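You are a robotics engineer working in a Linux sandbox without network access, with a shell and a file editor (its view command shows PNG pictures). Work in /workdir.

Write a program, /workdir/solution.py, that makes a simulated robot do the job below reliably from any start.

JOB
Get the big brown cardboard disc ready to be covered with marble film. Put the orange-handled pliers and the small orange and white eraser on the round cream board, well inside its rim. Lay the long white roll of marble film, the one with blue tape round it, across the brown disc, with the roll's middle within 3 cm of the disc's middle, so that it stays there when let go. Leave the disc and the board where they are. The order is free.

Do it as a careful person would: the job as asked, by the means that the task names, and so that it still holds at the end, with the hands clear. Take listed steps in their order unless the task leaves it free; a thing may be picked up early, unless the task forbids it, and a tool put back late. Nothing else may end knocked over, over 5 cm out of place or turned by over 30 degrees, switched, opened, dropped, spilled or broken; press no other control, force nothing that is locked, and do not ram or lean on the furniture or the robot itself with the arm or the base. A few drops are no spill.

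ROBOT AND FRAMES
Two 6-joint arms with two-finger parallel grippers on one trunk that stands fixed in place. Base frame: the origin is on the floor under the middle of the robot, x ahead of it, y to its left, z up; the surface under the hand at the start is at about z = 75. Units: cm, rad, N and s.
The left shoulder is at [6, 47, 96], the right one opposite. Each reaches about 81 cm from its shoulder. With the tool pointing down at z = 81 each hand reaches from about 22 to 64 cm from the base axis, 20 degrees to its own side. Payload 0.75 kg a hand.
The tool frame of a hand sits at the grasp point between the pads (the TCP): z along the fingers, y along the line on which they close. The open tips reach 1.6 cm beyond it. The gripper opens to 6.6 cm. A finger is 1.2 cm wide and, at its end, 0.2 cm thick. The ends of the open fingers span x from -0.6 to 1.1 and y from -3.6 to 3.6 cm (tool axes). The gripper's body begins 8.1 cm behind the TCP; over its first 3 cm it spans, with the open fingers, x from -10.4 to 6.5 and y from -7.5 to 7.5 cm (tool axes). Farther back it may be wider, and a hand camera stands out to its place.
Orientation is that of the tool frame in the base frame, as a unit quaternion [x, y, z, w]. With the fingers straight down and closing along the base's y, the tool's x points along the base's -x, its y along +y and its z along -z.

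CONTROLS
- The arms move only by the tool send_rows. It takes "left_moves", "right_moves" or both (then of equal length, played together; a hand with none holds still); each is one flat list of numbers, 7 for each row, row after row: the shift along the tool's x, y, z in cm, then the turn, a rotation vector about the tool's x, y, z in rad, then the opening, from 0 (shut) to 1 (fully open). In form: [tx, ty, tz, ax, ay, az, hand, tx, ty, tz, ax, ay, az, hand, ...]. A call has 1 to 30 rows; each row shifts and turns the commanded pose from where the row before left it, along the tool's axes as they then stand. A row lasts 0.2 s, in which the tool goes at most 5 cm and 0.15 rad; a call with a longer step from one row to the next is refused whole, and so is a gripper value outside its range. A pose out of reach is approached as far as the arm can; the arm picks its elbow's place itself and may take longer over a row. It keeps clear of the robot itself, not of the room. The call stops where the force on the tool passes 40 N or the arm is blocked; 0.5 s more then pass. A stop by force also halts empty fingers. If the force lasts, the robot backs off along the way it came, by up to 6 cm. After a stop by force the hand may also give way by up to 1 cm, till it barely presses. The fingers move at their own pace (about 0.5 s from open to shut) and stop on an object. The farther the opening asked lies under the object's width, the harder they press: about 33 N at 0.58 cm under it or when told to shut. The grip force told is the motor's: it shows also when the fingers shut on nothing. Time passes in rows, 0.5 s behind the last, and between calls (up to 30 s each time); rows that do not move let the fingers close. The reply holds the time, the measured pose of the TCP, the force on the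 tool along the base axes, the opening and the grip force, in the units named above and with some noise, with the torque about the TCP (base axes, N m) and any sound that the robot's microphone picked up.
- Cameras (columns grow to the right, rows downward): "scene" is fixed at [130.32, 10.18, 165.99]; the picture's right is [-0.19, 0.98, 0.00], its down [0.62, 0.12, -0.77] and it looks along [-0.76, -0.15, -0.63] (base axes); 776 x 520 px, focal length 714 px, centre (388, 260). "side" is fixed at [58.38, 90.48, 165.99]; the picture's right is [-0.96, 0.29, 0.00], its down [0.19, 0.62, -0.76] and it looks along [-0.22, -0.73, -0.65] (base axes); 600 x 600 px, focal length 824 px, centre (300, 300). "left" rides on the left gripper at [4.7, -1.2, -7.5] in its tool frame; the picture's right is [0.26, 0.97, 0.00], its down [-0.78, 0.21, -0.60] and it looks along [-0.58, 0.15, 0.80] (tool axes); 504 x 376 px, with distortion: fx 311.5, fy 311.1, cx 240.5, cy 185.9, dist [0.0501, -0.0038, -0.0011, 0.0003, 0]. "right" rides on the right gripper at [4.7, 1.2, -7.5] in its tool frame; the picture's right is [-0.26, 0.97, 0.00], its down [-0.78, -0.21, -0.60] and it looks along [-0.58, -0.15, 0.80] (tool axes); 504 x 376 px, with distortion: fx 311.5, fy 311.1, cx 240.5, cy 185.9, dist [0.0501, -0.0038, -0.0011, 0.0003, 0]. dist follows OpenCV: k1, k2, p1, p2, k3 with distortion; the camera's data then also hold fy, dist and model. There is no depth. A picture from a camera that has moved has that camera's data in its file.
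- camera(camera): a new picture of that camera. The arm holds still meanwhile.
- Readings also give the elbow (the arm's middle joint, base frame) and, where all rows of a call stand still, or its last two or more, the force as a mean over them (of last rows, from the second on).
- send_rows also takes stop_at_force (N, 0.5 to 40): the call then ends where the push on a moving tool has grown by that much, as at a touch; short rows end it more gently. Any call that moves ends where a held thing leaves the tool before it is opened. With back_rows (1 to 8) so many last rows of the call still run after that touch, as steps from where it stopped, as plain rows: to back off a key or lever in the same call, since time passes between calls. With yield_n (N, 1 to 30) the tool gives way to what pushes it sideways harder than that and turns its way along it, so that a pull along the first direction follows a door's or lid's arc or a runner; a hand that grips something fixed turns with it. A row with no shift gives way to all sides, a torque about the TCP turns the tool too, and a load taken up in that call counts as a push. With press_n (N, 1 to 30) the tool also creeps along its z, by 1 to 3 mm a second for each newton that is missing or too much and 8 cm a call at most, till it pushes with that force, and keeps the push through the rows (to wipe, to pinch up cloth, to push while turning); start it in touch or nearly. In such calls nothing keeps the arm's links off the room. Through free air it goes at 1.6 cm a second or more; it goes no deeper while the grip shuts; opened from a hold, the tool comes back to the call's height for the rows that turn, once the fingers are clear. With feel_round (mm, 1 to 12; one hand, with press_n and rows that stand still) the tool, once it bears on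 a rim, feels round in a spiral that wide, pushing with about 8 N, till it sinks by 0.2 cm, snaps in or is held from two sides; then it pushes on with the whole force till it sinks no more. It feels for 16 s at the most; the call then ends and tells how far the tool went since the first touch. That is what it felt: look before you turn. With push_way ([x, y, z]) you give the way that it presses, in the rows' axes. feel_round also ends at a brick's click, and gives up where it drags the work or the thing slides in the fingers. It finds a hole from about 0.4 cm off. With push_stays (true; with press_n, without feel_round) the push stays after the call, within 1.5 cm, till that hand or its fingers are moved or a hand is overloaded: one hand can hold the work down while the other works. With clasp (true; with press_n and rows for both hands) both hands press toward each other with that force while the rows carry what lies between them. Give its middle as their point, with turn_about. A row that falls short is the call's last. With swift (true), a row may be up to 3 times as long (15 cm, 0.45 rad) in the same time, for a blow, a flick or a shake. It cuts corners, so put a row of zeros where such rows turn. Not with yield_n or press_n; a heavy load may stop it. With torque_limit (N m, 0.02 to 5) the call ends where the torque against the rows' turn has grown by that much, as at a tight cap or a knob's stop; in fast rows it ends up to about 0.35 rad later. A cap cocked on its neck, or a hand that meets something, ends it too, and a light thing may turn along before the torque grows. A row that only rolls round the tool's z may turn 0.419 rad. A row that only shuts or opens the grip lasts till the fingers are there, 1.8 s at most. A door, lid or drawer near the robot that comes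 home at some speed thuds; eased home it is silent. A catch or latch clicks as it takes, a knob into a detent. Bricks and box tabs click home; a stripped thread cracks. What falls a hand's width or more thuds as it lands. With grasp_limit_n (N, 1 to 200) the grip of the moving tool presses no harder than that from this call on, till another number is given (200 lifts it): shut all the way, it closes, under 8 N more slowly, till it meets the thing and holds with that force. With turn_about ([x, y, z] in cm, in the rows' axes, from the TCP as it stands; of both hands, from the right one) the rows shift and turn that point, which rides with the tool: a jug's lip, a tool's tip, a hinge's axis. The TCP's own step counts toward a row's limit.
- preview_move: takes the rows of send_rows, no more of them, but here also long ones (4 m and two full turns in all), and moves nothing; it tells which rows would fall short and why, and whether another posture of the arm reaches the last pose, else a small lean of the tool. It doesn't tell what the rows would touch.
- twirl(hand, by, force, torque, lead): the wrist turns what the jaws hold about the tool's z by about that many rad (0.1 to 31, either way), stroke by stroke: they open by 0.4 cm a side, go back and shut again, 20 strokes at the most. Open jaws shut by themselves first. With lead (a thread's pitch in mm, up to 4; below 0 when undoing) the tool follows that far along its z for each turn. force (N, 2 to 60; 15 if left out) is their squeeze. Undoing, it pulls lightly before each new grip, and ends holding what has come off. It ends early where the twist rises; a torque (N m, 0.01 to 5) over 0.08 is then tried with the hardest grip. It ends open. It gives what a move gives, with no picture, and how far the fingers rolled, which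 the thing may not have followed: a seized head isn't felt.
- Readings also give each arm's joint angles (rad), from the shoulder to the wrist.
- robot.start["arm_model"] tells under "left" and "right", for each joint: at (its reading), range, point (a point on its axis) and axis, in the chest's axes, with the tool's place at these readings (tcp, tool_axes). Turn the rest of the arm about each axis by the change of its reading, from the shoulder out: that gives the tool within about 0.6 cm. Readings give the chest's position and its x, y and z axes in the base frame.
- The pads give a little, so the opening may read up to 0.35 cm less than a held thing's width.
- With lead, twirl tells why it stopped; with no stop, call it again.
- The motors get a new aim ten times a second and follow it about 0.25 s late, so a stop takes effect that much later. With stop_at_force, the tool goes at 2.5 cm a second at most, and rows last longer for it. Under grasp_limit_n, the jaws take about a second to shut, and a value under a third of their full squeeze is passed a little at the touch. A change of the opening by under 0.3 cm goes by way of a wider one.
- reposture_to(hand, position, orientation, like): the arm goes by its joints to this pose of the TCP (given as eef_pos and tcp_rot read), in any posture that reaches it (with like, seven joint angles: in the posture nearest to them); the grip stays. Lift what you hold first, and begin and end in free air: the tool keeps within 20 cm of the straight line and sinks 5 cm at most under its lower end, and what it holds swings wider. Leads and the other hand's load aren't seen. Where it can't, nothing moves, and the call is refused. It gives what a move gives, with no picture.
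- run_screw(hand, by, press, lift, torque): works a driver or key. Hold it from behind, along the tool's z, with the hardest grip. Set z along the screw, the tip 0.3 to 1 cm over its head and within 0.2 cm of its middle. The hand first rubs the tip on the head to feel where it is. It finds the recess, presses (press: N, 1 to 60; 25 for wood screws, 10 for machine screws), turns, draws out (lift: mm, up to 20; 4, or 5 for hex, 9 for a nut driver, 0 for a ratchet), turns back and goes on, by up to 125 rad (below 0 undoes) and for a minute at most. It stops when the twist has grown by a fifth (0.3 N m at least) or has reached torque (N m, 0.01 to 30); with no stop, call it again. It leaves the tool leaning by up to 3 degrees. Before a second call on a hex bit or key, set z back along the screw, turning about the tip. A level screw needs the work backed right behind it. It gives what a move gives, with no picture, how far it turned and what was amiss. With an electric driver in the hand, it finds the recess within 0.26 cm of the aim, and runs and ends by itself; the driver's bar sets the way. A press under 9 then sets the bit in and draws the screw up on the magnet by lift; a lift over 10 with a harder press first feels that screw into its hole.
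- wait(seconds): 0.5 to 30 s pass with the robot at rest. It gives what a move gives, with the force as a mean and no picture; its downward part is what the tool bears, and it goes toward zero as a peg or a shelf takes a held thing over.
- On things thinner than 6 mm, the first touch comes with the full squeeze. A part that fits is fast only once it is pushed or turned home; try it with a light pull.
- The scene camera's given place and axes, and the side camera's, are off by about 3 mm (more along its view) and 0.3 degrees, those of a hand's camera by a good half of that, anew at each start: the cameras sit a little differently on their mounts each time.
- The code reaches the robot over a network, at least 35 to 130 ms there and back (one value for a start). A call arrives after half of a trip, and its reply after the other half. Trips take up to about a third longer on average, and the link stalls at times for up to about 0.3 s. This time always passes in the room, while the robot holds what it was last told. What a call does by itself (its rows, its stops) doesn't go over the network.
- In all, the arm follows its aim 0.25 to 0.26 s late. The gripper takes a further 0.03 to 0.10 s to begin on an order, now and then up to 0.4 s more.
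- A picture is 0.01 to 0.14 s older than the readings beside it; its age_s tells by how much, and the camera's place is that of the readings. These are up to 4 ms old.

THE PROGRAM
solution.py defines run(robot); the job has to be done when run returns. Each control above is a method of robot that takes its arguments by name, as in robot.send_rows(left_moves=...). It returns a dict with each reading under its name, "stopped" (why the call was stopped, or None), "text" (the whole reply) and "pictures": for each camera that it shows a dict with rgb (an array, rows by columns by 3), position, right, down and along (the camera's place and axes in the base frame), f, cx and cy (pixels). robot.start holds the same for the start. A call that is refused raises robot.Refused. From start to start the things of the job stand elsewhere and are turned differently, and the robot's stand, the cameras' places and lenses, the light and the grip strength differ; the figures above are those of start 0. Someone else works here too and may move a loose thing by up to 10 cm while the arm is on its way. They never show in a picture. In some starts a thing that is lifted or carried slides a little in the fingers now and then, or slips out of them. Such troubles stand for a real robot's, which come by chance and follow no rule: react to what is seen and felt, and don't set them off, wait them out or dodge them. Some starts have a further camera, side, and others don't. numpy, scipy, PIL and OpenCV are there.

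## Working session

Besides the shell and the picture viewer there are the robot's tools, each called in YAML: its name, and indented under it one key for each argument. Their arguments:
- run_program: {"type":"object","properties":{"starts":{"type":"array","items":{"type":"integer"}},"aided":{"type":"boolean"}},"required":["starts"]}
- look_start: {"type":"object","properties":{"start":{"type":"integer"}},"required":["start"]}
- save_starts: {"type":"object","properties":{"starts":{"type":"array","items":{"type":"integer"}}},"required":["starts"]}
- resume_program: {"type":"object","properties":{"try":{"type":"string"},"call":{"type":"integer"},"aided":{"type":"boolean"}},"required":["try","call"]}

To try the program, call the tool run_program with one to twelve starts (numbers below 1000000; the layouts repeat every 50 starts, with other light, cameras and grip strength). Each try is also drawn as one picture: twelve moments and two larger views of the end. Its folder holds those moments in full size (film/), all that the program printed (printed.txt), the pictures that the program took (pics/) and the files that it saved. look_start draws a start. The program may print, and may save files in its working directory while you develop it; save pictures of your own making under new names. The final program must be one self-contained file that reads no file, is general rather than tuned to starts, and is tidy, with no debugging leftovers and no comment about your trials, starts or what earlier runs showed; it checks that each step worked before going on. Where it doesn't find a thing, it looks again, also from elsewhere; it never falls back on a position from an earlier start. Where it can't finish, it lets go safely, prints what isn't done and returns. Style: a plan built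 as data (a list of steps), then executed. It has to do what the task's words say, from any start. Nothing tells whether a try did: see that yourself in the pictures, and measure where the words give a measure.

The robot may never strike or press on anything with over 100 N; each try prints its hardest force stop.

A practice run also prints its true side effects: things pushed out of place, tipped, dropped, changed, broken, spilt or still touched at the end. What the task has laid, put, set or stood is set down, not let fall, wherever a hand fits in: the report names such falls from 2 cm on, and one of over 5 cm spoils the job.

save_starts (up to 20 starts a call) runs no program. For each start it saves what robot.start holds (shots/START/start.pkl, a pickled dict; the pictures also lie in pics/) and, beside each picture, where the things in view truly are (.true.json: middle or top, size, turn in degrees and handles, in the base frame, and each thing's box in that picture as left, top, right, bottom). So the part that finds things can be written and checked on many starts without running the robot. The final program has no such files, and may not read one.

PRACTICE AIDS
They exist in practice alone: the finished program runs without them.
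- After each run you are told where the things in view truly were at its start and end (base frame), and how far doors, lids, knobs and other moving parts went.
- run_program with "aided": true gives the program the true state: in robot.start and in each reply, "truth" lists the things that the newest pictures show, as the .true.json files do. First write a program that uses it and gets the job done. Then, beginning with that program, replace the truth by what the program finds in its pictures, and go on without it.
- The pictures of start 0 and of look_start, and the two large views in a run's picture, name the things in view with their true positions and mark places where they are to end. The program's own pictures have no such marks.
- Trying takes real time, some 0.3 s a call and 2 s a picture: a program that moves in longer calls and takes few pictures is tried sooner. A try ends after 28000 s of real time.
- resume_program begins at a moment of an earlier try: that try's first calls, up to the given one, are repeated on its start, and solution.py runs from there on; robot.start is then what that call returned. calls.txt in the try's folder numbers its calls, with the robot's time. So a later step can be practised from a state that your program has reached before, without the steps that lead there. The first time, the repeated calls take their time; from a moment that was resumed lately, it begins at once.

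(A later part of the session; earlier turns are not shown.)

run_program:
  starts: [82,83,84,85,86,87,88,89,74,68,61,59]

```text
start 82: the program ran to its end; ended at 250 s after 184 calls; force stops 0; side effects: none; picture: runs/013_start82/film.png
truly, at the start (base frame, cm): eraser middle [35.3, -5.5, 75.9], turned -90.0 degrees; cream board top [25.2, 20.8, 75.2], turned 1.0 degrees; pliers middle [30.1, -10.0, 76.0], turned -90.0 degrees; taped marble film roll middle [51.2, 7.3, 77.1], turned -90.0 degrees; brown cardboard disc top [31.0, -10.0, 75.3], turned -90.0 degrees; pliers handle middle [32.5, -7.9, 76.0], turned to -0.0 degrees (shut 0.0, open 22.0); cardboard disc middle [31.0, -10.0, 75.2], turned -90.0 degrees; cream board disc middle [27.3, 20.8, 75.1], turned 1.0 degrees; plain cardboard petal middle [45.4, 37.5, 75.1], turned -76.0 degrees; mirror piece middle [42.0, 45.9, 75.5], turned -1.0 degrees; mirror piece middle [44.9, 46.2, 75.5], turned 34.0 degrees; mirror piece middle [47.2, 45.9, 75.5], turned 29.0 degrees; mirror piece middle [42.3, 48.0, 75.5], turned -7.0 degrees; plain cardboard petal middle [59.4, 37.8, 75.1], turned -98.0 degrees; mirror piece middle [47.1, 48.0, 75.5], turned 82.0 degrees; mirror piece middle [44.2, 49.3, 75.5], turned 46.0 degrees
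truly, at the end (base frame, cm): eraser middle [24.1, 16.5, 75.7], turned -61.0 degrees; cream board top [25.2, 20.8, 75.2], turned 1.0 degrees; pliers middle [28.8, 20.1, 75.9], turned -61.0 degrees; taped marble film roll middle [29.1, -12.0, 77.4], turned -87.0 degrees; brown cardboard disc top [29.6, -12.5, 75.3], turned -86.0 degrees; cream board disc middle [27.3, 20.8, 75.1], turned 1.0 degrees; pliers handle middle [29.9, 23.0, 75.8], turned to 0.0 degrees (shut 0.0, open 22.0); cardboard disc middle [29.6, -12.5, 75.2], turned -86.0 degrees
truly, parts that move: pliers handle turns from 0 (shut) to 22 (open) degrees: -0 at the start, -0 to -0 on the way, 0 at the end; glue gun switch slides from 0 (shut) to 9 (open) mm: -0 at the start, -0 to -0 on the way, -0 at the end; glue gun trigger turns from 0 (shut) to 16 (open) degrees: -0 at the start, -0 to -0 on the way, -0 at the end; glue gun stand turns from 0 (shut) to 135 (open) degrees: -0 at the start, -0 to -0 on the way, -0 at the end
pliers onto the cream board: left hand, from (31.3, -10.7) at 90 deg to (30.0, 21.6) at 120 deg
eraser onto the cream board: left hand, from (35.6, -4.7) at 90 deg to (43.4, 9.3) at 110 deg
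eraser onto the cream board: left hand, from (42.7, 9.2) at 109 deg to (23.6, 18.0) at 120 deg
film roll onto the brown disc: left hand, from (51.4, 7.1) at 90 deg to (29.8, -12.7) at 92 deg
All steps are done.

start 83: the program ran to its end; ended at 207 s after 128 calls; force stops 0; side effects: pliers was let fall 3 cm into its place; picture: runs/013_start83/film.png
truly, at the start (base frame, cm): eraser middle [35.3, -15.5, 75.9], turned -90.0 degrees; cream board top [24.9, 13.4, 75.2], turned 5.0 degrees; pliers middle [30.1, -20.0, 76.0], turned -90.0 degrees; taped marble film roll middle [48.2, -8.3, 77.1], turned -90.0 degrees; brown cardboard disc top [31.0, -20.0, 75.3], turned -90.0 degrees; cream board disc middle [27.0, 13.5, 75.1], turned 5.0 degrees; pliers handle middle [32.5, -17.9, 76.0], turned to -0.0 degrees (shut 0.0, open 22.0); cardboard disc middle [31.0, -20.0, 75.2], turned -90.0 degrees; plain cardboard petal middle [45.4, 27.5, 75.1], turned -76.0 degrees; mirror piece middle [42.0, 35.9, 75.5], turned -1.0 degrees; mirror piece middle [44.9, 36.2, 75.5], turned 34.0 degrees; glue gun stand middle [49.3, -44.3, 76.6], turned to -0.0 degrees (shut 0.0, open 135.0); mirror piece middle [42.3, 38.0, 75.5], turned -7.0 degrees; plain cardboard petal middle [59.4, 27.8, 75.1], turned -98.0 degrees; mirror piece middle [40.6, 40.0, 75.5], turned -44.0 degrees; mirror piece middle [44.2, 39.3, 75.5], turned 46.0 degrees
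truly, at the end (base frame, cm): eraser middle [35.5, -15.3, 75.9], turned -91.0 degrees; cream board top [24.9, 13.4, 75.2], turned 5.0 degrees; pliers middle [30.1, -13.3, 76.0], turned -90.0 degrees; taped marble film roll middle [48.2, -8.3, 77.1], turned -90.0 degrees; brown cardboard disc top [31.0, -19.9, 75.3], turned -90.0 degrees; cream board disc middle [27.0, 13.5, 75.1], turned 5.0 degrees; cardboard disc middle [31.0, -19.9, 75.2], turned -90.0 degrees; pliers handle middle [32.6, -11.3, 76.0], turned to 0.0 degrees (shut 0.0, open 22.0)
truly, parts that move: pliers handle turns from 0 (shut) to 22 (open) degrees: -0 at the start, -0 to -0 on the way, 0 at the end; glue gun stand turns from 0 (shut) to 135 (open) degrees: -0 at the start, -0 to -0 on the way, -0 at the end; glue gun trigger turns from 0 (shut) to 16 (open) degrees: -0 at the start, -0 to -0 on the way, -0 at the end
se a finger met something beside the pliers.
Looking again, because there is no room for the fingers beside the pliers.
Looking again, because there is no room for the fingers beside the eraser.
Looking again, because there is no room for the fingers beside the eraser.
Looking again, because there is no room for the fingers beside the eraser.
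Looking again, because there is no room for the fingers beside the pliers.
Looking again, because there is no room for the fingers beside the pliers.
Looking again, because there is no room for the fingers beside the pliers.
Looking again, because there is no room for the fingers beside the eraser.
Looking again, because there is no room for the fingers beside the eraser.
Looking again, because there is no room for the fingers beside the eraser.
Looking again, because there is no room for the fingers beside the pliers.
Looking again, because there is no room for the fingers beside the pliers.
Looking again, because there is no room for the fingers beside the pliers.
Looking again, because there is no room for the fingers beside the eraser.
Looking again, because there is no room for the fingers beside the eraser.
Looking again, because there is no room for the fingers beside the eraser.
Looking again, because there is no room for the fingers beside the pliers.
Looking again, because there is no room for the fingers beside the pliers.
Looking again, because there is no room for the fingers beside the pliers.
Looking again, because there is no room for the fingers beside the eraser.
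Looking again, because there is no room for the fingers beside the eraser.
Looking again, because there is no room for the fingers beside the eraser.
Looking again, because there is no room for the fingers beside the pliers.
Looking again, because there is no room for the fingers beside the pliers.
pliers onto the cream board: right hand, from (30.4, -13.5) at 88 deg to (29.9, 11.4) at 60 deg
Looking again, because a finger met something beside the pliers.
Looking again, because there is no room for the fingers beside the eraser.
Looking again, because there is no room for the fingers beside the eraser.
Looking again, because there is no room for the fingers beside the eraser.
Looking again, because there is no room for the fingers beside the pliers.
Looking again, because there is no room for the fingers beside the pliers.
Not done: pliers onto the cream board.
Not done: eraser onto the cream board.
Not done: film roll onto the brown disc.

start 84: the program ran to its end; ended at 196 s after 145 calls; force stops 0; side effects: none; picture: runs/013_start84/film.png
truly, at the start (base frame, cm): eraser middle [35.3, -5.5, 75.9], turned -90.0 degrees; cream board top [28.9, 21.5, 75.2], turned 8.0 degrees; pliers middle [30.1, -10.0, 76.0], turned -90.0 degrees; taped marble film roll middle [57.0, 6.9, 77.1], turned -90.0 degrees; brown cardboard disc top [31.0, -10.0, 75.3], turned -90.0 degrees; pliers handle middle [32.5, -7.9, 76.0], turned to -0.0 degrees (shut 0.0, open 22.0); cardboard disc middle [31.0, -10.0, 75.2], turned -90.0 degrees; cream board disc middle [31.0, 21.8, 75.1], turned 8.0 degrees; glue gun stand middle [49.3, -34.2, 76.6], turned to -0.0 degrees (shut 0.0, open 135.0); plain cardboard petal middle [45.3, 37.5, 75.1], turned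 -76.0 degrees; glue gun middle [53.1, -40.4, 77.8], turned 124.0 degrees; loaded glue stick middle [55.3, -43.7, 86.8], turned 124.0 degrees; glue gun trigger middle [53.9, -41.6, 79.4], turned to -0.0 degrees (shut 0.0, open 16.0); mirror piece middle [42.0, 45.9, 75.5], turned -1.0 degrees; mirror piece middle [44.9, 46.2, 75.5], turned 34.0 degrees; mirror piece middle [47.2, 45.9, 75.5], turned 29.0 degrees
truly, at the end (base frame, cm): eraser middle [35.6, 20.5, 75.7], turned -90.0 degrees; cream board top [28.9, 21.5, 75.2], turned 8.0 degrees; pliers middle [27.3, 22.0, 75.9], turned -91.0 degrees; taped marble film roll middle [30.6, -10.0, 77.4], turned -108.0 degrees; brown cardboard disc top [31.0, -9.9, 75.3], turned -90.0 degrees; pliers handle middle [29.8, 24.0, 75.8], turned to 0.0 degrees (shut 0.0, open 22.0); cream board disc middle [31.0, 21.7, 75.1], turned 8.0 degrees; cardboard disc middle [31.0, -9.9, 75.2], turned -90.0 degrees
truly, parts that move: pliers handle turns from 0 (shut) to 22 (open) degrees: -0 at the start, -0 to -0 on the way, 0 at the end; glue gun stand turns from 0 (shut) to 135 (open) degrees: -0 at the start, -0 to -0 on the way, -0 at the end; glue gun trigger turns from 0 (shut) to 16 (open) degrees: -0 at the start, -0 to -0 on the way, -0 at the end
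pliers onto the cream board: left hand, from (30.6, -10.0) at 90 deg to (28.4, 21.9) at 90 deg
eraser onto the cream board: left hand, from (34.9, -4.3) at 91 deg to (35.1, 21.8) at 90 deg
film roll onto the brown disc: left hand, from (56.8, 7.1) at 90 deg to (30.8, -9.7) at 72 deg
All steps are done.

start 85: the program ran to its end; ended at 237 s after 181 calls; force stops 0; side effects: none; picture: runs/013_start85/film.png
truly, at the start (base frame, cm): eraser middle [35.3, -5.5, 75.9], turned -90.0 degrees; cream board top [30.9, 21.0, 75.2], turned -3.0 degrees; pliers middle [30.1, -10.0, 76.0], turned -90.0 degrees; taped marble film roll middle [51.4, 3.2, 77.1], turned -90.0 degrees; brown cardboard disc top [31.0, -10.0, 75.3], turned -90.0 degrees; pliers handle middle [32.5, -7.9, 76.0], turned to -0.0 degrees (shut 0.0, open 22.0); cardboard disc middle [31.0, -10.0, 75.2], turned -90.0 degrees; cream board disc middle [33.0, 20.8, 75.1], turned -3.0 degrees; plain cardboard petal middle [45.4, 37.5, 75.1], turned -76.0 degrees; mirror piece middle [42.0, 45.9, 75.5], turned -1.0 degrees; mirror piece middle [44.9, 46.2, 75.5], turned 34.0 degrees; mirror piece middle [47.2, 45.9, 75.5], turned 29.0 degrees; mirror piece middle [42.3, 48.0, 75.5], turned -7.0 degrees; plain cardboard petal middle [59.4, 37.8, 75.1], turned -98.0 degrees; mirror piece middle [47.1, 48.0, 75.5], turned 82.0 degrees; mirror piece middle [44.2, 49.3, 75.5], turned 46.0 degrees
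truly, at the end (base frame, cm): eraser middle [37.3, 19.8, 75.7], turned -91.0 degrees; cream board top [30.9, 21.0, 75.2], turned -3.0 degrees; pliers middle [29.3, 21.3, 75.9], turned -92.0 degrees; taped marble film roll middle [30.5, -9.2, 77.4], turned -109.0 degrees; brown cardboard disc top [31.0, -9.9, 75.3], turned -90.0 degrees; pliers handle middle [31.8, 23.2, 75.8], turned to 0.0 degrees (shut 0.0, open 22.0); cream board disc middle [33.0, 20.8, 75.1], turned -3.0 degrees; cardboard disc middle [31.0, -9.8, 75.2], turned -90.0 degrees
truly, parts that move: pliers handle turns from 0 (shut) to 22 (open) degrees: -0 at the start, -0 to -0 on the way, 0 at the end; glue gun stand turns from 0 (shut) to 135 (open) degrees: -0 at the start, -0 to -0 on the way, -0 at the end; glue gun switch slides from 0 (shut) to 9 (open) mm: -0 at the start, -0 to -0 on the way, -0 at the end; glue gun trigger turns from 0 (shut) to 16 (open) degrees: -0 at the start, -0 to -0 on the way, -0 at the end
pliers onto the cream board: left hand, from (31.3, -10.7) at 90 deg to (31.0, 20.9) at 90 deg
Looking again, because a finger met something beside the pliers.
pliers onto the cream board: left hand, from (31.4, -10.6) at 91 deg to (30.9, 21.0) at 90 deg
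eraser onto the cream board: left hand, from (35.6, -4.6) at 92 deg to (37.7, 20.9) at 90 deg
film roll onto the brown disc: left hand, from (51.7, 3.0) at 90 deg to (31.3, -9.7) at 72 deg
All steps are done.

start 86: the program ran to its end; ended at 264 s after 189 calls; force stops 0; side effects: none; picture: runs/013_start86/film.png
truly, at the start (base frame, cm): eraser middle [35.3, -15.5, 75.9], turned -90.0 degrees; cream board top [32.3, 9.3, 75.2], turned 91.0 degrees; pliers middle [30.1, -20.0, 76.0], turned -90.0 degrees; taped marble film roll middle [61.3, -10.5, 77.1], turned -90.0 degrees; brown cardboard disc top [31.0, -20.0, 75.3], turned -90.0 degrees; loaded glue stick middle [55.3, -53.7, 86.8], turned 124.0 degrees; glue gun stand middle [49.3, -44.2, 76.6], turned to -0.0 degrees (shut 0.0, open 135.0); glue gun middle [53.1, -50.4, 77.8], turned 124.0 degrees; cream board disc middle [32.4, 11.4, 75.1], turned 91.0 degrees; glue gun trigger middle [53.9, -51.6, 79.4], turned to -0.0 degrees (shut 0.0, open 16.0); pliers handle middle [32.5, -17.9, 76.0], turned to -0.0 degrees (shut 0.0, open 22.0); cardboard disc middle [31.0, -20.0, 75.2], turned -90.0 degrees; plain cardboard petal middle [45.3, 27.5, 75.1], turned -76.0 degrees
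truly, at the end (base frame, cm): eraser middle [36.8, 8.3, 75.7], turned -107.0 degrees; cream board top [32.3, 9.3, 75.2], turned 91.0 degrees; pliers middle [28.1, 9.9, 75.9], turned -92.0 degrees; taped marble film roll middle [31.9, -19.5, 77.4], turned -107.0 degrees; brown cardboard disc top [31.2, -19.7, 75.3], turned -90.0 degrees; cardboard disc middle [31.2, -19.7, 75.2], turned -90.0 degrees; pliers handle middle [30.6, 11.8, 75.8], turned to 0.0 degrees (shut 0.0, open 22.0); cream board disc middle [32.4, 11.4, 75.1], turned 91.0 degrees
truly, parts that move: glue gun stand turns from 0 (shut) to 135 (open) degrees: -0 at the start, -0 to -0 on the way, -0 at the end; glue gun trigger turns from 0 (shut) to 16 (open) degrees: -0 at the start, -0 to -0 on the way, -0 at the end; pliers handle turns from 0 (shut) to 22 (open) degrees: -0 at the start, -0 to -0 on the way, 0 at the end; glue gun switch slides from 0 (shut) to 9 (open) mm: -0 at the start, -0 to -0 on the way, -0 at the end
pliers onto the cream board: right hand, from (30.9, -20.0) at 90 deg to (28.9, 10.2) at 90 deg
eraser onto the cream board: right hand, from (35.2, -14.1) at 92 deg to (36.6, 9.9) at 75 deg
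film roll onto the brown disc: right hand, from (61.3, -10.4) at 90 deg to (51.2, -13.4) at 80 deg
film roll onto the brown disc: right hand, from (51.6, -13.1) at 81 deg to (31.1, -19.4) at 72 deg
All steps are done.

start 87: the program ran to its end; ended at 212 s after 149 calls; force stops 0; side effects: none; picture: runs/013_start87/film.png
truly, at the start (base frame, cm): eraser middle [35.3, -5.5, 75.9], turned -90.0 degrees; cream board top [29.9, 24.3, 75.2], turned 175.0 degrees; pliers middle [30.1, -10.0, 76.0], turned -90.0 degrees; taped marble film roll middle [59.9, 10.2, 77.1], turned -90.0 degrees; brown cardboard disc top [31.0, -10.0, 75.3], turned -90.0 degrees; pliers handle middle [32.5, -7.9, 76.0], turned to -0.0 degrees (shut 0.0, open 22.0); cardboard disc middle [31.0, -10.0, 75.2], turned -90.0 degrees; plain cardboard petal middle [45.4, 37.5, 75.1], turned -76.0 degrees; cream board disc middle [27.8, 24.6, 75.1], turned 175.0 degrees; plain cardboard petal middle [59.4, 37.8, 75.1], turned -98.0 degrees; mirror piece middle [47.2, 45.9, 75.5], turned 29.0 degrees; mirror piece middle [44.9, 46.2, 75.5], turned 34.0 degrees; mirror piece middle [42.0, 45.9, 75.5], turned -1.0 degrees; mirror piece middle [47.1, 48.0, 75.5], turned 82.0 degrees; mirror piece middle [42.3, 48.0, 75.5], turned -7.0 degrees; paste dish middle [55.5, 46.7, 76.6], turned -90.0 degrees
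truly, at the end (base frame, cm): eraser middle [23.7, 21.1, 75.7], turned -106.0 degrees; cream board top [29.9, 24.3, 75.2], turned 175.0 degrees; pliers middle [30.6, 22.8, 75.9], turned -90.0 degrees; taped marble film roll middle [31.6, -9.6, 77.4], turned -108.0 degrees; brown cardboard disc top [30.9, -9.8, 75.3], turned -90.0 degrees; cream board disc middle [27.8, 24.5, 75.1], turned 175.0 degrees; pliers handle middle [33.1, 24.8, 75.8], turned to 0.0 degrees (shut 0.0, open 22.0); cardboard disc middle [30.9, -9.8, 75.2], turned -90.0 degrees
truly, parts that move: pliers handle turns from 0 (shut) to 22 (open) degrees: -0 at the start, -0 to -0 on the way, 0 at the end; glue gun stand turns from 0 (shut) to 135 (open) degrees: -0 at the start, -0 to -0 on the way, -0 at the end; glue gun switch slides from 0 (shut) to 9 (open) mm: -0 at the start, -0 to -0 on the way, -0 at the end; glue gun trigger turns from 0 (shut) to 16 (open) degrees: -0 at the start, -0 to -0 on the way, -0 at the end
pliers onto the cream board: left hand, from (31.6, -9.9) at 92 deg to (31.1, 24.4) at 90 deg
eraser onto the cream board: left hand, from (35.6, -4.2) at 91 deg to (24.6, 23.3) at 75 deg
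film roll onto the brown disc: left hand, from (60.4, 10.4) at 90 deg to (31.5, -9.2) at 72 deg
All steps are done.

start 88: the program ran to its end; ended at 311 s after 202 calls; force stops 0; side effects: none; picture: runs/013_start88/film.png
truly, at the start (base frame, cm): eraser middle [35.3, -15.5, 75.9], turned -90.0 degrees; cream board top [29.0, 16.0, 75.2], turned -90.0 degrees; pliers middle [30.1, -20.0, 76.0], turned -90.0 degrees; taped marble film roll middle [57.5, -9.4, 77.1], turned -90.0 degrees; brown cardboard disc top [31.0, -20.0, 75.3], turned -90.0 degrees; pliers handle middle [32.5, -17.9, 76.0], turned to -0.0 degrees (shut 0.0, open 22.0); cardboard disc middle [31.0, -20.0, 75.2], turned -90.0 degrees; cream board disc middle [28.9, 13.9, 75.1], turned -90.0 degrees; plain cardboard petal middle [45.4, 27.5, 75.1], turned -76.0 degrees; glue gun stand middle [49.3, -44.3, 76.6], turned to -0.0 degrees (shut 0.0, open 135.0); mirror piece middle [42.0, 35.9, 75.5], turned -1.0 degrees; mirror piece middle [44.9, 36.2, 75.5], turned 34.0 degrees; mirror piece middle [42.3, 38.0, 75.5], turned -7.0 degrees; mirror piece middle [40.6, 40.0, 75.5], turned -44.0 degrees; glue gun middle [53.1, -50.4, 77.8], turned 124.0 degrees; mirror piece middle [44.2, 39.3, 75.5], turned 46.0 degrees
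truly, at the end (base frame, cm): eraser middle [32.8, 12.3, 75.7], turned -107.0 degrees; cream board top [29.0, 16.0, 75.2], turned -90.0 degrees; pliers middle [24.9, 11.8, 75.9], turned -78.0 degrees; taped marble film roll middle [78.0, -11.1, 77.1], turned -92.0 degrees; brown cardboard disc top [30.9, -19.9, 75.3], turned -90.0 degrees; pliers handle middle [26.9, 14.3, 75.8], turned to 0.0 degrees (shut 0.0, open 22.0); cardboard disc middle [30.9, -19.8, 75.2], turned -90.0 degrees; cream board disc middle [28.9, 13.9, 75.1], turned -90.0 degrees
truly, parts that move: pliers handle turns from 0 (shut) to 22 (open) degrees: -0 at the start, -0 to -0 on the way, 0 at the end; glue gun stand turns from 0 (shut) to 135 (open) degrees: -0 at the start, -0 to -0 on the way, -0 at the end; glue gun trigger turns from 0 (shut) to 16 (open) degrees: -0 at the start, -0 to -0 on the way, -0 at the end
pliers onto the cream board: right hand, from (31.0, -19.6) at 91 deg to (26.1, 12.8) at 105 deg
eraser onto the cream board: right hand, from (35.4, -13.6) at 92 deg to (33.3, 13.5) at 75 deg
film roll onto the brown disc: right hand, from (57.8, -8.6) at 90 deg to (31.2, -18.8) at 80 deg
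Looking again, because the right arm was stopped: stopped in row 7 (right hand): the held thing left the tool; the commanded pose is now the measured one.
film roll onto the brown disc: right hand, from (58.7, -8.6) at 90 deg to (31.2, -18.9) at 80 deg
Looking again, because the right arm was stopped: stopped in row 12 (right hand): the held thing left the tool; the commanded pose is now the measured one.
Looking again, because not everything was found.
Looking again, because not everything was found.
Looking again, because not everything was found.
Looking again, because not everything was found.
Not done: film roll onto the brown disc.

start 89: the program ran to its end; ended at 204 s after 141 calls; force stops 0; side effects: none; picture: runs/013_start89/film.png
truly, at the start (base frame, cm): eraser middle [40.3, -15.5, 75.9], turned -90.0 degrees; cream board top [31.2, 14.1, 75.2], turned -95.0 degrees; pliers middle [35.1, -20.0, 76.0], turned -90.0 degrees; taped marble film roll middle [54.9, -3.4, 77.1], turned -90.0 degrees; brown cardboard disc top [36.0, -20.0, 75.3], turned -90.0 degrees; pliers handle middle [37.5, -17.9, 76.0], turned to -0.0 degrees (shut 0.0, open 22.0); cardboard disc middle [36.0, -20.0, 75.2], turned -90.0 degrees; cream board disc middle [30.9, 12.0, 75.1], turned -95.0 degrees; plain cardboard petal middle [50.3, 27.5, 75.1], turned -76.0 degrees; glue gun stand middle [54.3, -44.2, 76.6], turned to -0.0 degrees (shut 0.0, open 135.0); mirror piece middle [47.0, 35.9, 75.5], turned -1.0 degrees; mirror piece middle [47.3, 38.0, 75.5], turned -7.0 degrees; mirror piece middle [45.6, 40.1, 75.5], turned -44.0 degrees; glue gun middle [58.1, -50.4, 77.8], turned 124.0 degrees; loaded glue stick middle [60.3, -53.7, 86.8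], turned 124.0 degrees; mirror tray middle [49.0, 41.2, 75.9], turned -87.0 degrees
truly, at the end (base frame, cm): eraser middle [34.1, 8.5, 75.7], turned -106.0 degrees; cream board top [31.2, 14.1, 75.2], turned -95.0 degrees; pliers middle [26.9, 12.6, 75.9], turned -93.0 degrees; taped marble film roll middle [36.1, -20.2, 77.4], turned -99.0 degrees; brown cardboard disc top [36.1, -19.9, 75.3], turned -90.0 degrees; pliers handle middle [29.4, 14.5, 75.8], turned to 0.0 degrees (shut 0.0, open 22.0); cream board disc middle [30.9, 12.0, 75.1], turned -95.0 degrees; cardboard disc middle [36.1, -19.8, 75.2], turned -90.0 degrees
truly, parts that move: pliers handle turns from 0 (shut) to 22 (open) degrees: -0 at the start, -0 to -0 on the way, 0 at the end; glue gun stand turns from 0 (shut) to 135 (open) degrees: -0 at the start, -0 to -0 on the way, -0 at the end
pliers onto the cream board: right hand, from (36.4, -19.6) at 92 deg to (28.7, 11.9) at 90 deg
eraser onto the cream board: right hand, from (40.6, -13.7) at 90 deg to (35.0, 10.0) at 75 deg
film roll onto the brown disc: right hand, from (55.3, -2.7) at 90 deg to (36.4, -19.3) at 80 deg
All steps are done.

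start 74: the program ran to its end; ended at 227 s after 166 calls; force stops 0; side effects: none; picture: runs/013_start74/film.png
truly, at the start (base frame, cm): eraser middle [35.3, -15.5, 75.9], turned -90.0 degrees; cream board top [34.7, 11.5, 75.2], turned 176.0 degrees; pliers middle [30.1, -20.0, 76.0], turned -90.0 degrees; taped marble film roll middle [51.4, -15.1, 77.1], turned -90.0 degrees; brown cardboard disc top [31.0, -20.0, 75.3], turned -90.0 degrees; pliers handle middle [32.5, -17.9, 76.0], turned to -0.0 degrees (shut 0.0, open 22.0); cardboard disc middle [31.0, -20.0, 75.2], turned -90.0 degrees; cream board disc middle [32.6, 11.7, 75.1], turned 176.0 degrees; glue gun stand middle [49.3, -44.3, 76.6], turned to -0.0 degrees (shut 0.0, open 135.0); loaded glue stick middle [55.3, -53.7, 86.8], turned 124.0 degrees; glue gun middle [53.1, -50.4, 77.8], turned 124.0 degrees; plain cardboard petal middle [45.4, 27.5, 75.1], turned -76.0 degrees; glue gun trigger middle [53.9, -51.6, 79.4], turned to -0.0 degrees (shut 0.0, open 16.0)
truly, at the end (base frame, cm): eraser middle [34.3, 7.4, 75.7], turned -136.0 degrees; cream board top [34.7, 11.5, 75.2], turned 176.0 degrees; pliers middle [27.7, 10.9, 75.9], turned -93.0 degrees; taped marble film roll middle [30.8, -19.5, 77.4], turned -106.0 degrees; brown cardboard disc top [31.1, -19.8, 75.3], turned -90.0 degrees; cardboard disc middle [31.1, -19.7, 75.2], turned -90.0 degrees; pliers handle middle [30.2, 12.8, 75.8], turned to 0.0 degrees (shut 0.0, open 22.0); cream board disc middle [32.6, 11.7, 75.1], turned 176.0 degrees
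truly, parts that move: pliers handle turns from 0 (shut) to 22 (open) degrees: -0 at the start, -0 to -0 on the way, 0 at the end; glue gun stand turns from 0 (shut) to 135 (open) degrees: -0 at the start, -0 to -0 on the way, -0 at the end; glue gun trigger turns from 0 (shut) to 16 (open) degrees: -0 at the start, -0 to -0 on the way, -0 at the end
pliers onto the cream board: right hand, from (31.3, -20.5) at 91 deg to (29.7, 10.3) at 90 deg
eraser onto the cream board: right hand, from (35.5, -14.6) at 90 deg to (36.2, 9.0) at 90 deg
Looking again, because the right arm was stopped: stopped in row 6 (right hand): the held thing left the tool; the commanded pose is now the measured one.
eraser onto the cream board: right hand, from (35.5, -14.7) at 92 deg to (35.7, 7.6) at 45 deg
film roll onto the brown disc: right hand, from (51.7, -15.2) at 90 deg to (31.3, -19.8) at 72 deg
All steps are done.

start 68: the program ran to its end; ended at 395 s after 277 calls; force stops 0; side effects: none; picture: runs/013_start68/film.png
truly, at the start (base frame, cm): eraser middle [40.3, -10.5, 75.9], turned -90.0 degrees; cream board top [38.2, 19.4, 75.3], turned -89.0 degrees; pliers middle [35.1, -15.0, 76.0], turned -90.0 degrees; taped marble film roll middle [61.6, 4.4, 77.1], turned -90.0 degrees; brown cardboard disc top [36.0, -15.0, 75.3], turned -90.0 degrees; cream board disc middle [38.1, 17.3, 75.2], turned -89.0 degrees; pliers handle middle [37.5, -12.9, 76.0], turned to -0.0 degrees (shut 0.0, open 22.0); cardboard disc middle [36.0, -15.0, 75.2], turned -90.0 degrees; plain cardboard petal middle [50.4, 32.5, 75.1], turned -76.0 degrees; mirror piece middle [47.0, 40.9, 75.5], turned -1.0 degrees; mirror piece middle [49.9, 41.2, 75.5], turned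 34.0 degrees; mirror piece middle [47.3, 43.0, 75.5], turned -7.0 degrees; mirror piece middle [52.2, 40.9, 75.5], turned 29.0 degrees; mirror piece middle [45.6, 45.0, 75.5], turned -44.0 degrees; mirror piece middle [49.2, 44.3, 75.5], turned 46.0 degrees; mirror piece middle [52.1, 43.0, 75.5], turned 82.0 degrees
truly, at the end (base frame, cm): eraser middle [34.3, 16.4, 75.8], turned -106.0 degrees; cream board top [38.2, 19.4, 75.3], turned -89.0 degrees; pliers middle [40.7, 17.4, 76.0], turned -86.0 degrees; taped marble film roll middle [36.6, -14.7, 77.4], turned -120.0 degrees; brown cardboard disc top [36.2, -14.8, 75.3], turned -90.0 degrees; cardboard disc middle [36.2, -14.8, 75.2], turned -90.0 degrees; cream board disc middle [38.2, 17.3, 75.2], turned -89.0 degrees; pliers handle middle [43.0, 19.6, 76.0], turned to 0.0 degrees (shut 0.0, open 22.0)
truly, parts that move: pliers handle turns from 0 (shut) to 22 (open) degrees: -0 at the start, -0 to -0 on the way, 0 at the end; glue gun stand turns from 0 (shut) to 135 (open) degrees: -0 at the start, -0 to -0 on the way, -0 at the end; glue gun trigger turns from 0 (shut) to 16 (open) degrees: -0 at the start, -0 to -0 on the way, -0 at the end
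pliers onto the cream board: right hand, from (36.3, -15.5) at 91 deg to (34.3, 2.5) at 91 deg
pliers onto the cream board: left hand, from (33.9, 2.7) at 91 deg to (41.1, 17.2) at 90 deg
eraser onto the cream board: right hand, from (40.7, -9.5) at 91 deg to (36.3, 6.5) at 71 deg
eraser onto the cream board: left hand, from (35.9, 6.9) at 76 deg to (34.5, 17.3) at 75 deg
film roll onto the brown disc: right hand, from (61.8, 4.4) at 90 deg to (56.5, -16.7) at 60 deg
film roll onto the brown disc: right hand, from (56.9, -17.0) at 62 deg to (36.5, -14.7) at 60 deg
All steps are done.

start 61: the program ran to its end; ended at 273 s after 195 calls; force stops 0; side effects: none; picture: runs/013_start61/film.png
truly, at the start (base frame, cm): eraser middle [40.3, -5.5, 75.9], turned -90.0 degrees; cream board top [30.6, 23.1, 75.2], turned -180.0 degrees; pliers middle [35.1, -10.0, 76.0], turned -90.0 degrees; taped marble film roll middle [59.5, 4.8, 77.1], turned -90.0 degrees; brown cardboard disc top [36.0, -10.0, 75.3], turned -90.0 degrees; pliers handle middle [37.5, -7.9, 76.0], turned to -0.0 degrees (shut 0.0, open 22.0); cardboard disc middle [36.0, -10.0, 75.2], turned -90.0 degrees; cream board disc middle [28.5, 23.2, 75.1], turned -180.0 degrees; glue gun stand middle [54.3, -34.3, 76.6], turned to -0.0 degrees (shut 0.0, open 135.0); plain cardboard petal middle [50.4, 37.5, 75.1], turned -76.0 degrees; glue gun switch middle [57.5, -42.8, 83.9], slid to -0.0 (shut 0.0, open 0.9); glue gun middle [58.1, -40.4, 77.8], turned 124.0 degrees; mirror piece middle [47.0, 45.9, 75.5], turned -1.0 degrees; mirror piece middle [49.9, 46.2, 75.5], turned 34.0 degrees; mirror piece middle [47.3, 48.0, 75.5], turned -7.0 degrees; mirror piece middle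 [45.6, 50.0, 75.5], turned -44.0 degrees
truly, at the end (base frame, cm): eraser middle [23.6, 21.2, 75.7], turned -105.0 degrees; cream board top [30.6, 23.1, 75.2], turned -180.0 degrees; pliers middle [29.8, 22.4, 75.9], turned -90.0 degrees; taped marble film roll middle [36.0, -10.4, 77.4], turned -92.0 degrees; brown cardboard disc top [36.1, -10.1, 75.3], turned -90.0 degrees; cream board disc middle [28.5, 23.1, 75.1], turned -180.0 degrees; pliers handle middle [32.2, 24.4, 75.8], turned to 0.0 degrees (shut 0.0, open 22.0); cardboard disc middle [36.1, -10.0, 75.2], turned -90.0 degrees
truly, parts that move: pliers handle turns from 0 (shut) to 22 (open) degrees: -0 at the start, -0 to -0 on the way, 0 at the end; glue gun stand turns from 0 (shut) to 135 (open) degrees: -0 at the start, -0 to -0 on the way, -0 at the end; glue gun switch slides from 0 (shut) to 9 (open) mm: -0 at the start, -0 to -0 on the way, -0 at the end; glue gun trigger turns from 0 (shut) to 16 (open) degrees: -0 at the start, -0 to -0 on the way, -0 at the end
pliers onto the cream board: left hand, from (36.2, -10.7) at 90 deg to (31.3, 21.9) at 90 deg
eraser onto the cream board: left hand, from (40.5, -5.1) at 90 deg to (23.9, 22.0) at 75 deg
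film roll onto the brown disc: left hand, from (59.6, 4.3) at 90 deg to (52.2, 3.5) at 100 deg
film roll onto the brown disc: left hand, from (52.3, 2.9) at 99 deg to (36.3, -10.6) at 88 deg
All steps are done.

start 59: the program ran to its end; ended at 198 s after 141 calls; force stops 0; side effects: none; picture: runs/013_start59/film.png
truly, at the start (base frame, cm): eraser middle [35.3, -10.5, 75.9], turned -90.0 degrees; cream board top [27.2, 20.3, 75.2], turned -95.0 degrees; pliers middle [30.1, -15.0, 76.0], turned -90.0 degrees; taped marble film roll middle [53.6, -9.1, 77.1], turned -90.0 degrees; brown cardboard disc top [31.0, -15.0, 75.3], turned -90.0 degrees; pliers handle middle [32.5, -12.9, 76.0], turned to -0.0 degrees (shut 0.0, open 22.0); cardboard disc middle [31.0, -15.0, 75.2], turned -90.0 degrees; cream board disc middle [26.9, 18.2, 75.1], turned -95.0 degrees; glue gun stand middle [49.3, -39.3, 76.6], turned to -0.0 degrees (shut 0.0, open 135.0); glue gun middle [53.1, -45.4, 77.8], turned 124.0 degrees; loaded glue stick middle [55.3, -48.7, 86.8], turned 124.0 degrees; glue gun trigger middle [53.9, -46.6, 79.4], turned to -0.0 degrees (shut 0.0, open 16.0); plain cardboard petal middle [45.4, 32.5, 75.1], turned -76.0 degrees; mirror piece middle [42.0, 40.9, 75.5], turned -1.0 degrees; mirror piece middle [44.9, 41.2, 75.5], turned 34.0 degrees; mirror piece middle [47.2, 40.9, 75.5], turned 29.0 degrees
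truly, at the end (base frame, cm): eraser middle [23.0, 20.6, 75.7], turned -136.0 degrees; cream board top [27.2, 20.3, 75.2], turned -95.0 degrees; pliers middle [28.2, 15.3, 75.9], turned -121.0 degrees; taped marble film roll middle [31.9, -14.9, 77.4], turned -100.0 degrees; brown cardboard disc top [31.1, -14.9, 75.3], turned -90.0 degrees; cream board disc middle [26.9, 18.2, 75.1], turned -95.0 degrees; cardboard disc middle [31.1, -14.9, 75.2], turned -90.0 degrees; pliers handle middle [31.3, 15.8, 75.8], turned to 0.0 degrees (shut 0.0, open 22.0)
truly, parts that move: pliers handle turns from 0 (shut) to 22 (open) degrees: -0 at the start, -0 to -0 on the way, 0 at the end; glue gun stand turns from 0 (shut) to 135 (open) degrees: -0 at the start, -0 to -0 on the way, -0 at the end; glue gun trigger turns from 0 (shut) to 16 (open) degrees: -0 at the start, -0 to -0 on the way, -0 at the end
pliers onto the cream board: right hand, from (30.8, -15.6) at 91 deg to (28.6, 14.8) at 60 deg
eraser onto the cream board: left hand, from (35.1, -9.8) at 91 deg to (24.3, 20.8) at 45 deg
film roll onto the brown disc: right hand, from (53.4, -9.3) at 90 deg to (31.1, -15.1) at 80 deg
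All steps are done.
```

```bash
cd /workdir && grep -v "^    T" runs/013_start83/log.txt | cut -c1-200 | head -60; echo ------; grep -n "survey" runs/013_start82/log.txt | cut -c1-220
```

```text
  look [-0.94 -1.87 -0.27] [-0.15 -0.03 -0.02]
  look [-0.78  0.01 -2.31] [-0.28 -0.13 -0.01]
survey pliers (30.5, -20.0) at 90 deg m0.96 | eraser (34.8, -14.1) at 90 deg m0.88 | film ro (47.8, -8.0) at 90 deg m0.83 | brown d (30.4, -19.4) at -0 deg m0.91 | cream b (26.4, 13.9) at -1 deg m0.89
plan right along -0.2 flip 0 lean 25 bank 0 lift 3.7 (30.5, -20.0) at 90 deg (30.1, -4.3) at 90 deg (29.8, 11.4) at 60 deg
## pliers onto the cream board: right hand, from (30.5, -20.0) at 90 deg to (29.8, 11.4) at 60 deg
  gap 6.6 -> 6.61 0.1 F [1.5 8.6 1.9]
  look [-1.09  1.5  -1.2 ] [-0.37 -0.05 -0.02]
    m r t21.9 [ 30.5  -24.12  85.16] err [ 0.2  -0.2   0.12] [ 0.2 -0.  -0.5] F [1.9 0.1 5.8] gap 6.61
    m r t22.7 [ 30.5  -24.12  85.16] err [ 0.06  0.03 -0.12] [-0.2 -0.2 -0.3] F [ 2.2 -0.5  5.9] gap 6.61
  look [-0.81  1.4  -0.93] [-0.43 -0.01 -0.02]
  recheck pliers (30.7, -19.6) at 90 deg [0.19 0.33] -0.2 m0.96
    m r t25.0 [ 30.68 -19.99  82.5 ] err [0.11 0.1  0.11] [0.2 0.  0.1] F [-8.3 -7.5  4.1] gap 6.61
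    m r t26.4 [ 30.68 -19.99  80.2 ] err [ 0.1 -0.  -0. ] [-0.1 -0.2  0. ] F [2.3 1.7 4.8] gap 6.61
  recheck pliers (30.7, -19.7) at 90 deg [ 0.03 -0.02] 0.2 m0.96
  gap 8.3 -> 6.61 0.1 F [0.8 0.5 5.2]
    m r t28.3 [ 30.71 -20.01  79.5 ] err [-0.13 -0.02 -0.  ] [-0.2  0.1  0.1] F [0.6 0.6 5.9] gap 6.61
    m r t29.0 [ 30.71 -20.01  78.9 ] err [-0.03  0.02 -0.03] [ 0.1  0.1 -0. ] F [ 0.3 -0.1  5.8] gap 6.61
  touch 0.26
    m r t35.8 [ 30.75 -20.04  77.51] err [-0.01 -0.08 -0.03] [0.  0.3 0.2] F [  7.8   7.6 -10.4] gap 6.61
  gap 0 -> 5.95 22.7 F [10.3  6.  -2.4]
  gap 0 -> 5.95 22.8 F [ 9.2  5.9 -2.9]
    m r t41.2 [ 30.71 -20.01  80.65] err [-0.06  0.05 -0.19] [-0.1  0.3 -0.2] F [ -0.6  -0.7 -12.3] gap 5.95
## Looking again, because the right arm was stopped: stopped in row 15 (right hand): the held thing left the tool; the commanded pose is now the measured one.
    m r t46.3 [30.24 -7.24 83.35] err [ 0.02 -0.27  0.22] [ 0.4 -0.3 -0.3] F [-1.1 -1.2 -9.1] gap 0.0
    m r t48.0 [ 30.25 -10.14  91.73] err [ 0.03 -0.06  0.09] [ 0.1 -0.  -0.2] F [-0.1 -0.1 -9.2] gap 0.0
survey pliers (30.4, -13.5) at 88 deg m0.93 | eraser (34.9, -14.0) at 92 deg m0.93 | film ro (47.8, -8.0) at 90 deg m0.82 | brown d (30.5, -19.3) at -2 deg m0.91 | cream b (26.3, 14.0) at 1 deg m0.87
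plan right along -0.2 flip 0 lean 18 bank 0 lift 3.7 (30.4, -13.5) at 88 deg (29.6, -1.5) at 74 deg (28.8, 10.6) at 60 deg
## pliers onto the cream board: right hand, from (30.4, -13.5) at 88 deg to (28.8, 10.6) at 60 deg
  gap 6.6 -> 6.54 0.1 F [1.6 9.4 3.5]
  look [-0.99  0.61 -1.77] [-0.41 -0.03 -0.29]
    m r t62.6 [ 30.23 -16.53  85.57] err [ 0.09 -0.01  0.09] [ 0.  -0.3 -0.3] F [1.9 1.5 6.1] gap 6.54
  look [-0.87  0.59 -1.53] [-0.4  -0.02 -0.29]
  recheck pliers (30.5, -13.2) at 88 deg [0.19 0.36] 0.5 m0.98
    m r t64.8 [ 30.53 -13.39  82.51] err [ 0.11  0.07 -0.05] [ 0.  -0.2  0.1] F [-6.5 -8.7  3.3] gap 6.54
    m r t66.1 [ 30.53 -13.39  80.21] err [-0.12  0.13  0.07] [0.1 0.2 0.1] F [2.5 2.5 6.1] gap 6.54
  recheck pliers (30.5, -13.2) at 88 deg [-0.02 -0.03] -0.1 m0.97
  gap 8.3 -> 6.54 0.0 F [2.  2.1 5.4]
    m r t68.0 [ 30.51 -13.43  79.51] err [-0.1   0.01 -0.11] [0.  0.2 0.4] F [1.7 2.  5.7] gap 6.54
    m r t68.8 [ 30.51 -13.43  78.91] err [0.06 0.   0.08] [ 0.2 -0.  -0.2] F [0.3 2.5 4.9] gap 6.54
  touch 1.19
    m r t72.8 [ 30.65 -13.41  79.51] err [-0.04 -0.13 -0.49] [-0.8  0.4 -0.3] F [-0.8 -1.9 -9.8] gap 6.55
    m r t73.9 [ 30.16 -13.42  79.51] err [0.15 0.05 0.08] [ 0.1 -0.1 -0. ] F [10.9  9.6 -7.2] gap 6.55
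    m r t74.7 [ 30.16 -13.42  78.91] err [-0.05  0.06  0.09] [ 0.4 -0.3  0.4] F [3.1 1.1 6.1] gap 6.55
  touch 1.5
    m r t77.9 [ 30.   -13.52  79.51] err [-0.04 -0.06  0.04] [-0.3  0.  -0.2] F [-0.5 -0.9 -9.3] gap 6.56
    m r t78.9 [ 30.86 -13.44  79.51] err [-0.08  0.12  0.02] [0.1 0.4 0.1] F [-7.4 -6.8  3. ] gap 6.56
    m r t79.6 [ 30.86 -13.44  78.91] err [ 0.06 -0.02  0.05] [ 0.3 -0.3  0. ] F [2.3 1.8 5.6] gap 6.56
  touch 1.18
    m r t83.7 [ 30.88 -13.51  79.51] err [-0.03 -0.13 -0.16] [-0.4  0.3 -0.1] F [-2.1 -1.1 -9.2] gap 6.58
## Looking again, because a finger met something beside the pliers.
    m r t85.5 [ 30.85 -13.64  82.09] err [-0.04 -0.03 -0.07] [0. 0. 0.] F [-0.6  0.6 -9.5] gap 6.58
    m r t87.2 [ 30.77 -15.79  90.76] err [ 0.06 -0.17  0.18] [ 0.  -0.1 -0.3] F [-0.3  0.1 -9.3] gap 6.58
survey pliers (30.6, -13.4) at 90 deg m0.92 | eraser (34.9, -14.0) at 91 deg m0.94 | film ro (47.8, -8.0) at 90 deg m0.83 | brown d (30.6, -19.3) at -2 deg m0.91 | cream b (26.4, 13.9) at 1 deg m0.89
## Looking again, because there is no room for the fingers beside the pliers.
survey pliers (30.5, -13.4) at 89 deg m0.93 | eraser (34.9, -14.0) at 91 deg m0.93 | film ro (47.8, -8.1) at 90 deg m0.83 | brown d (30.5, -19.3) at -1 deg m0.91 | cream b (26.4, 13.9) at 1 deg m0.89
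## Looking again, because there is no room for the fingers beside the eraser.
survey pliers (30.5, -13.3) at 89 deg m0.94 | eraser (34.9, -14.0) at 91 deg m0.93 | film ro (47.8, -8.0) at 90 deg m0.83 | brown d (30.5, -19.3) at -1 deg m0.91 | cream b (26.4, 14.0) at 0 deg m0.89
## Looking again, because there is no room for the fingers beside the eraser.
survey pliers (30.5, -13.3) at 89 deg m0.94 | eraser (34.9, -14.0) at 90 deg m0.94 | film ro (47.8, -8.0) at 90 deg m0.83 | brown d (30.6, -19.3) at -2 deg m0.91 | cream b (26.4, 13.8) at -0 deg m0.90
## Looking again, because there is no room for the fingers beside the eraser.
------
3:survey pliers (31.3, -10.7) at 90 deg m0.96 | eraser (35.5, -4.6) at 90 deg m0.81 | film ro (51.4, 7.1) at 90 deg m0.80 | brown d (31.2, -10.0) at 0 deg m0.87 | cream b (27.3, 20.8) at 1 deg m0.94
51:survey pliers (30.0, 20.3) at 119 deg m0.97 | eraser (35.6, -4.7) at 90 deg m0.92 | film ro (51.4, 7.2) at 90 deg m0.79 | brown d (31.2, -10.0) at 1 deg m0.85 | cream b (27.4, 20.8) at -0 deg m0.94
97:survey pliers (29.9, 20.4) at 119 deg m0.98 | eraser (42.7, 9.2) at 109 deg m0.99 | film ro (51.4, 7.1) at 90 deg m0.80 | brown d (31.1, -10.0) at 1 deg m0.87 | cream b (27.3, 20.7) at -0 deg m0.94
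142:survey pliers (30.0, 20.2) at 119 deg m0.97 | eraser (23.9, 17.4) at 119 deg m0.99 | film ro (51.4, 7.1) at 90 deg m0.80 | brown d (29.8, -12.7) at 0 deg m0.86 | cream b (27.4, 20.8) at 0 deg m0.95
188:survey pliers (30.0, 20.2) at 119 deg m0.97 | eraser (23.9, 17.4) at 118 deg m0.99 | film ro (29.4, -12.8) at 93 deg m0.74 | brown d (29.8, -12.6) at 0 deg m0.86 | cream b (27.4, 20.6) at 0 deg m0.95
189:survey pliers (30.0, 20.2) at 120 deg m0.97 | eraser (23.9, 17.4) at 119 deg m0.99 | film ro (29.4, -12.8) at 93 deg m0.74 | brown d (29.9, -12.5) at 0 deg m0.87 | cream b (27.4, 20.7) at 0 deg m0.96
```

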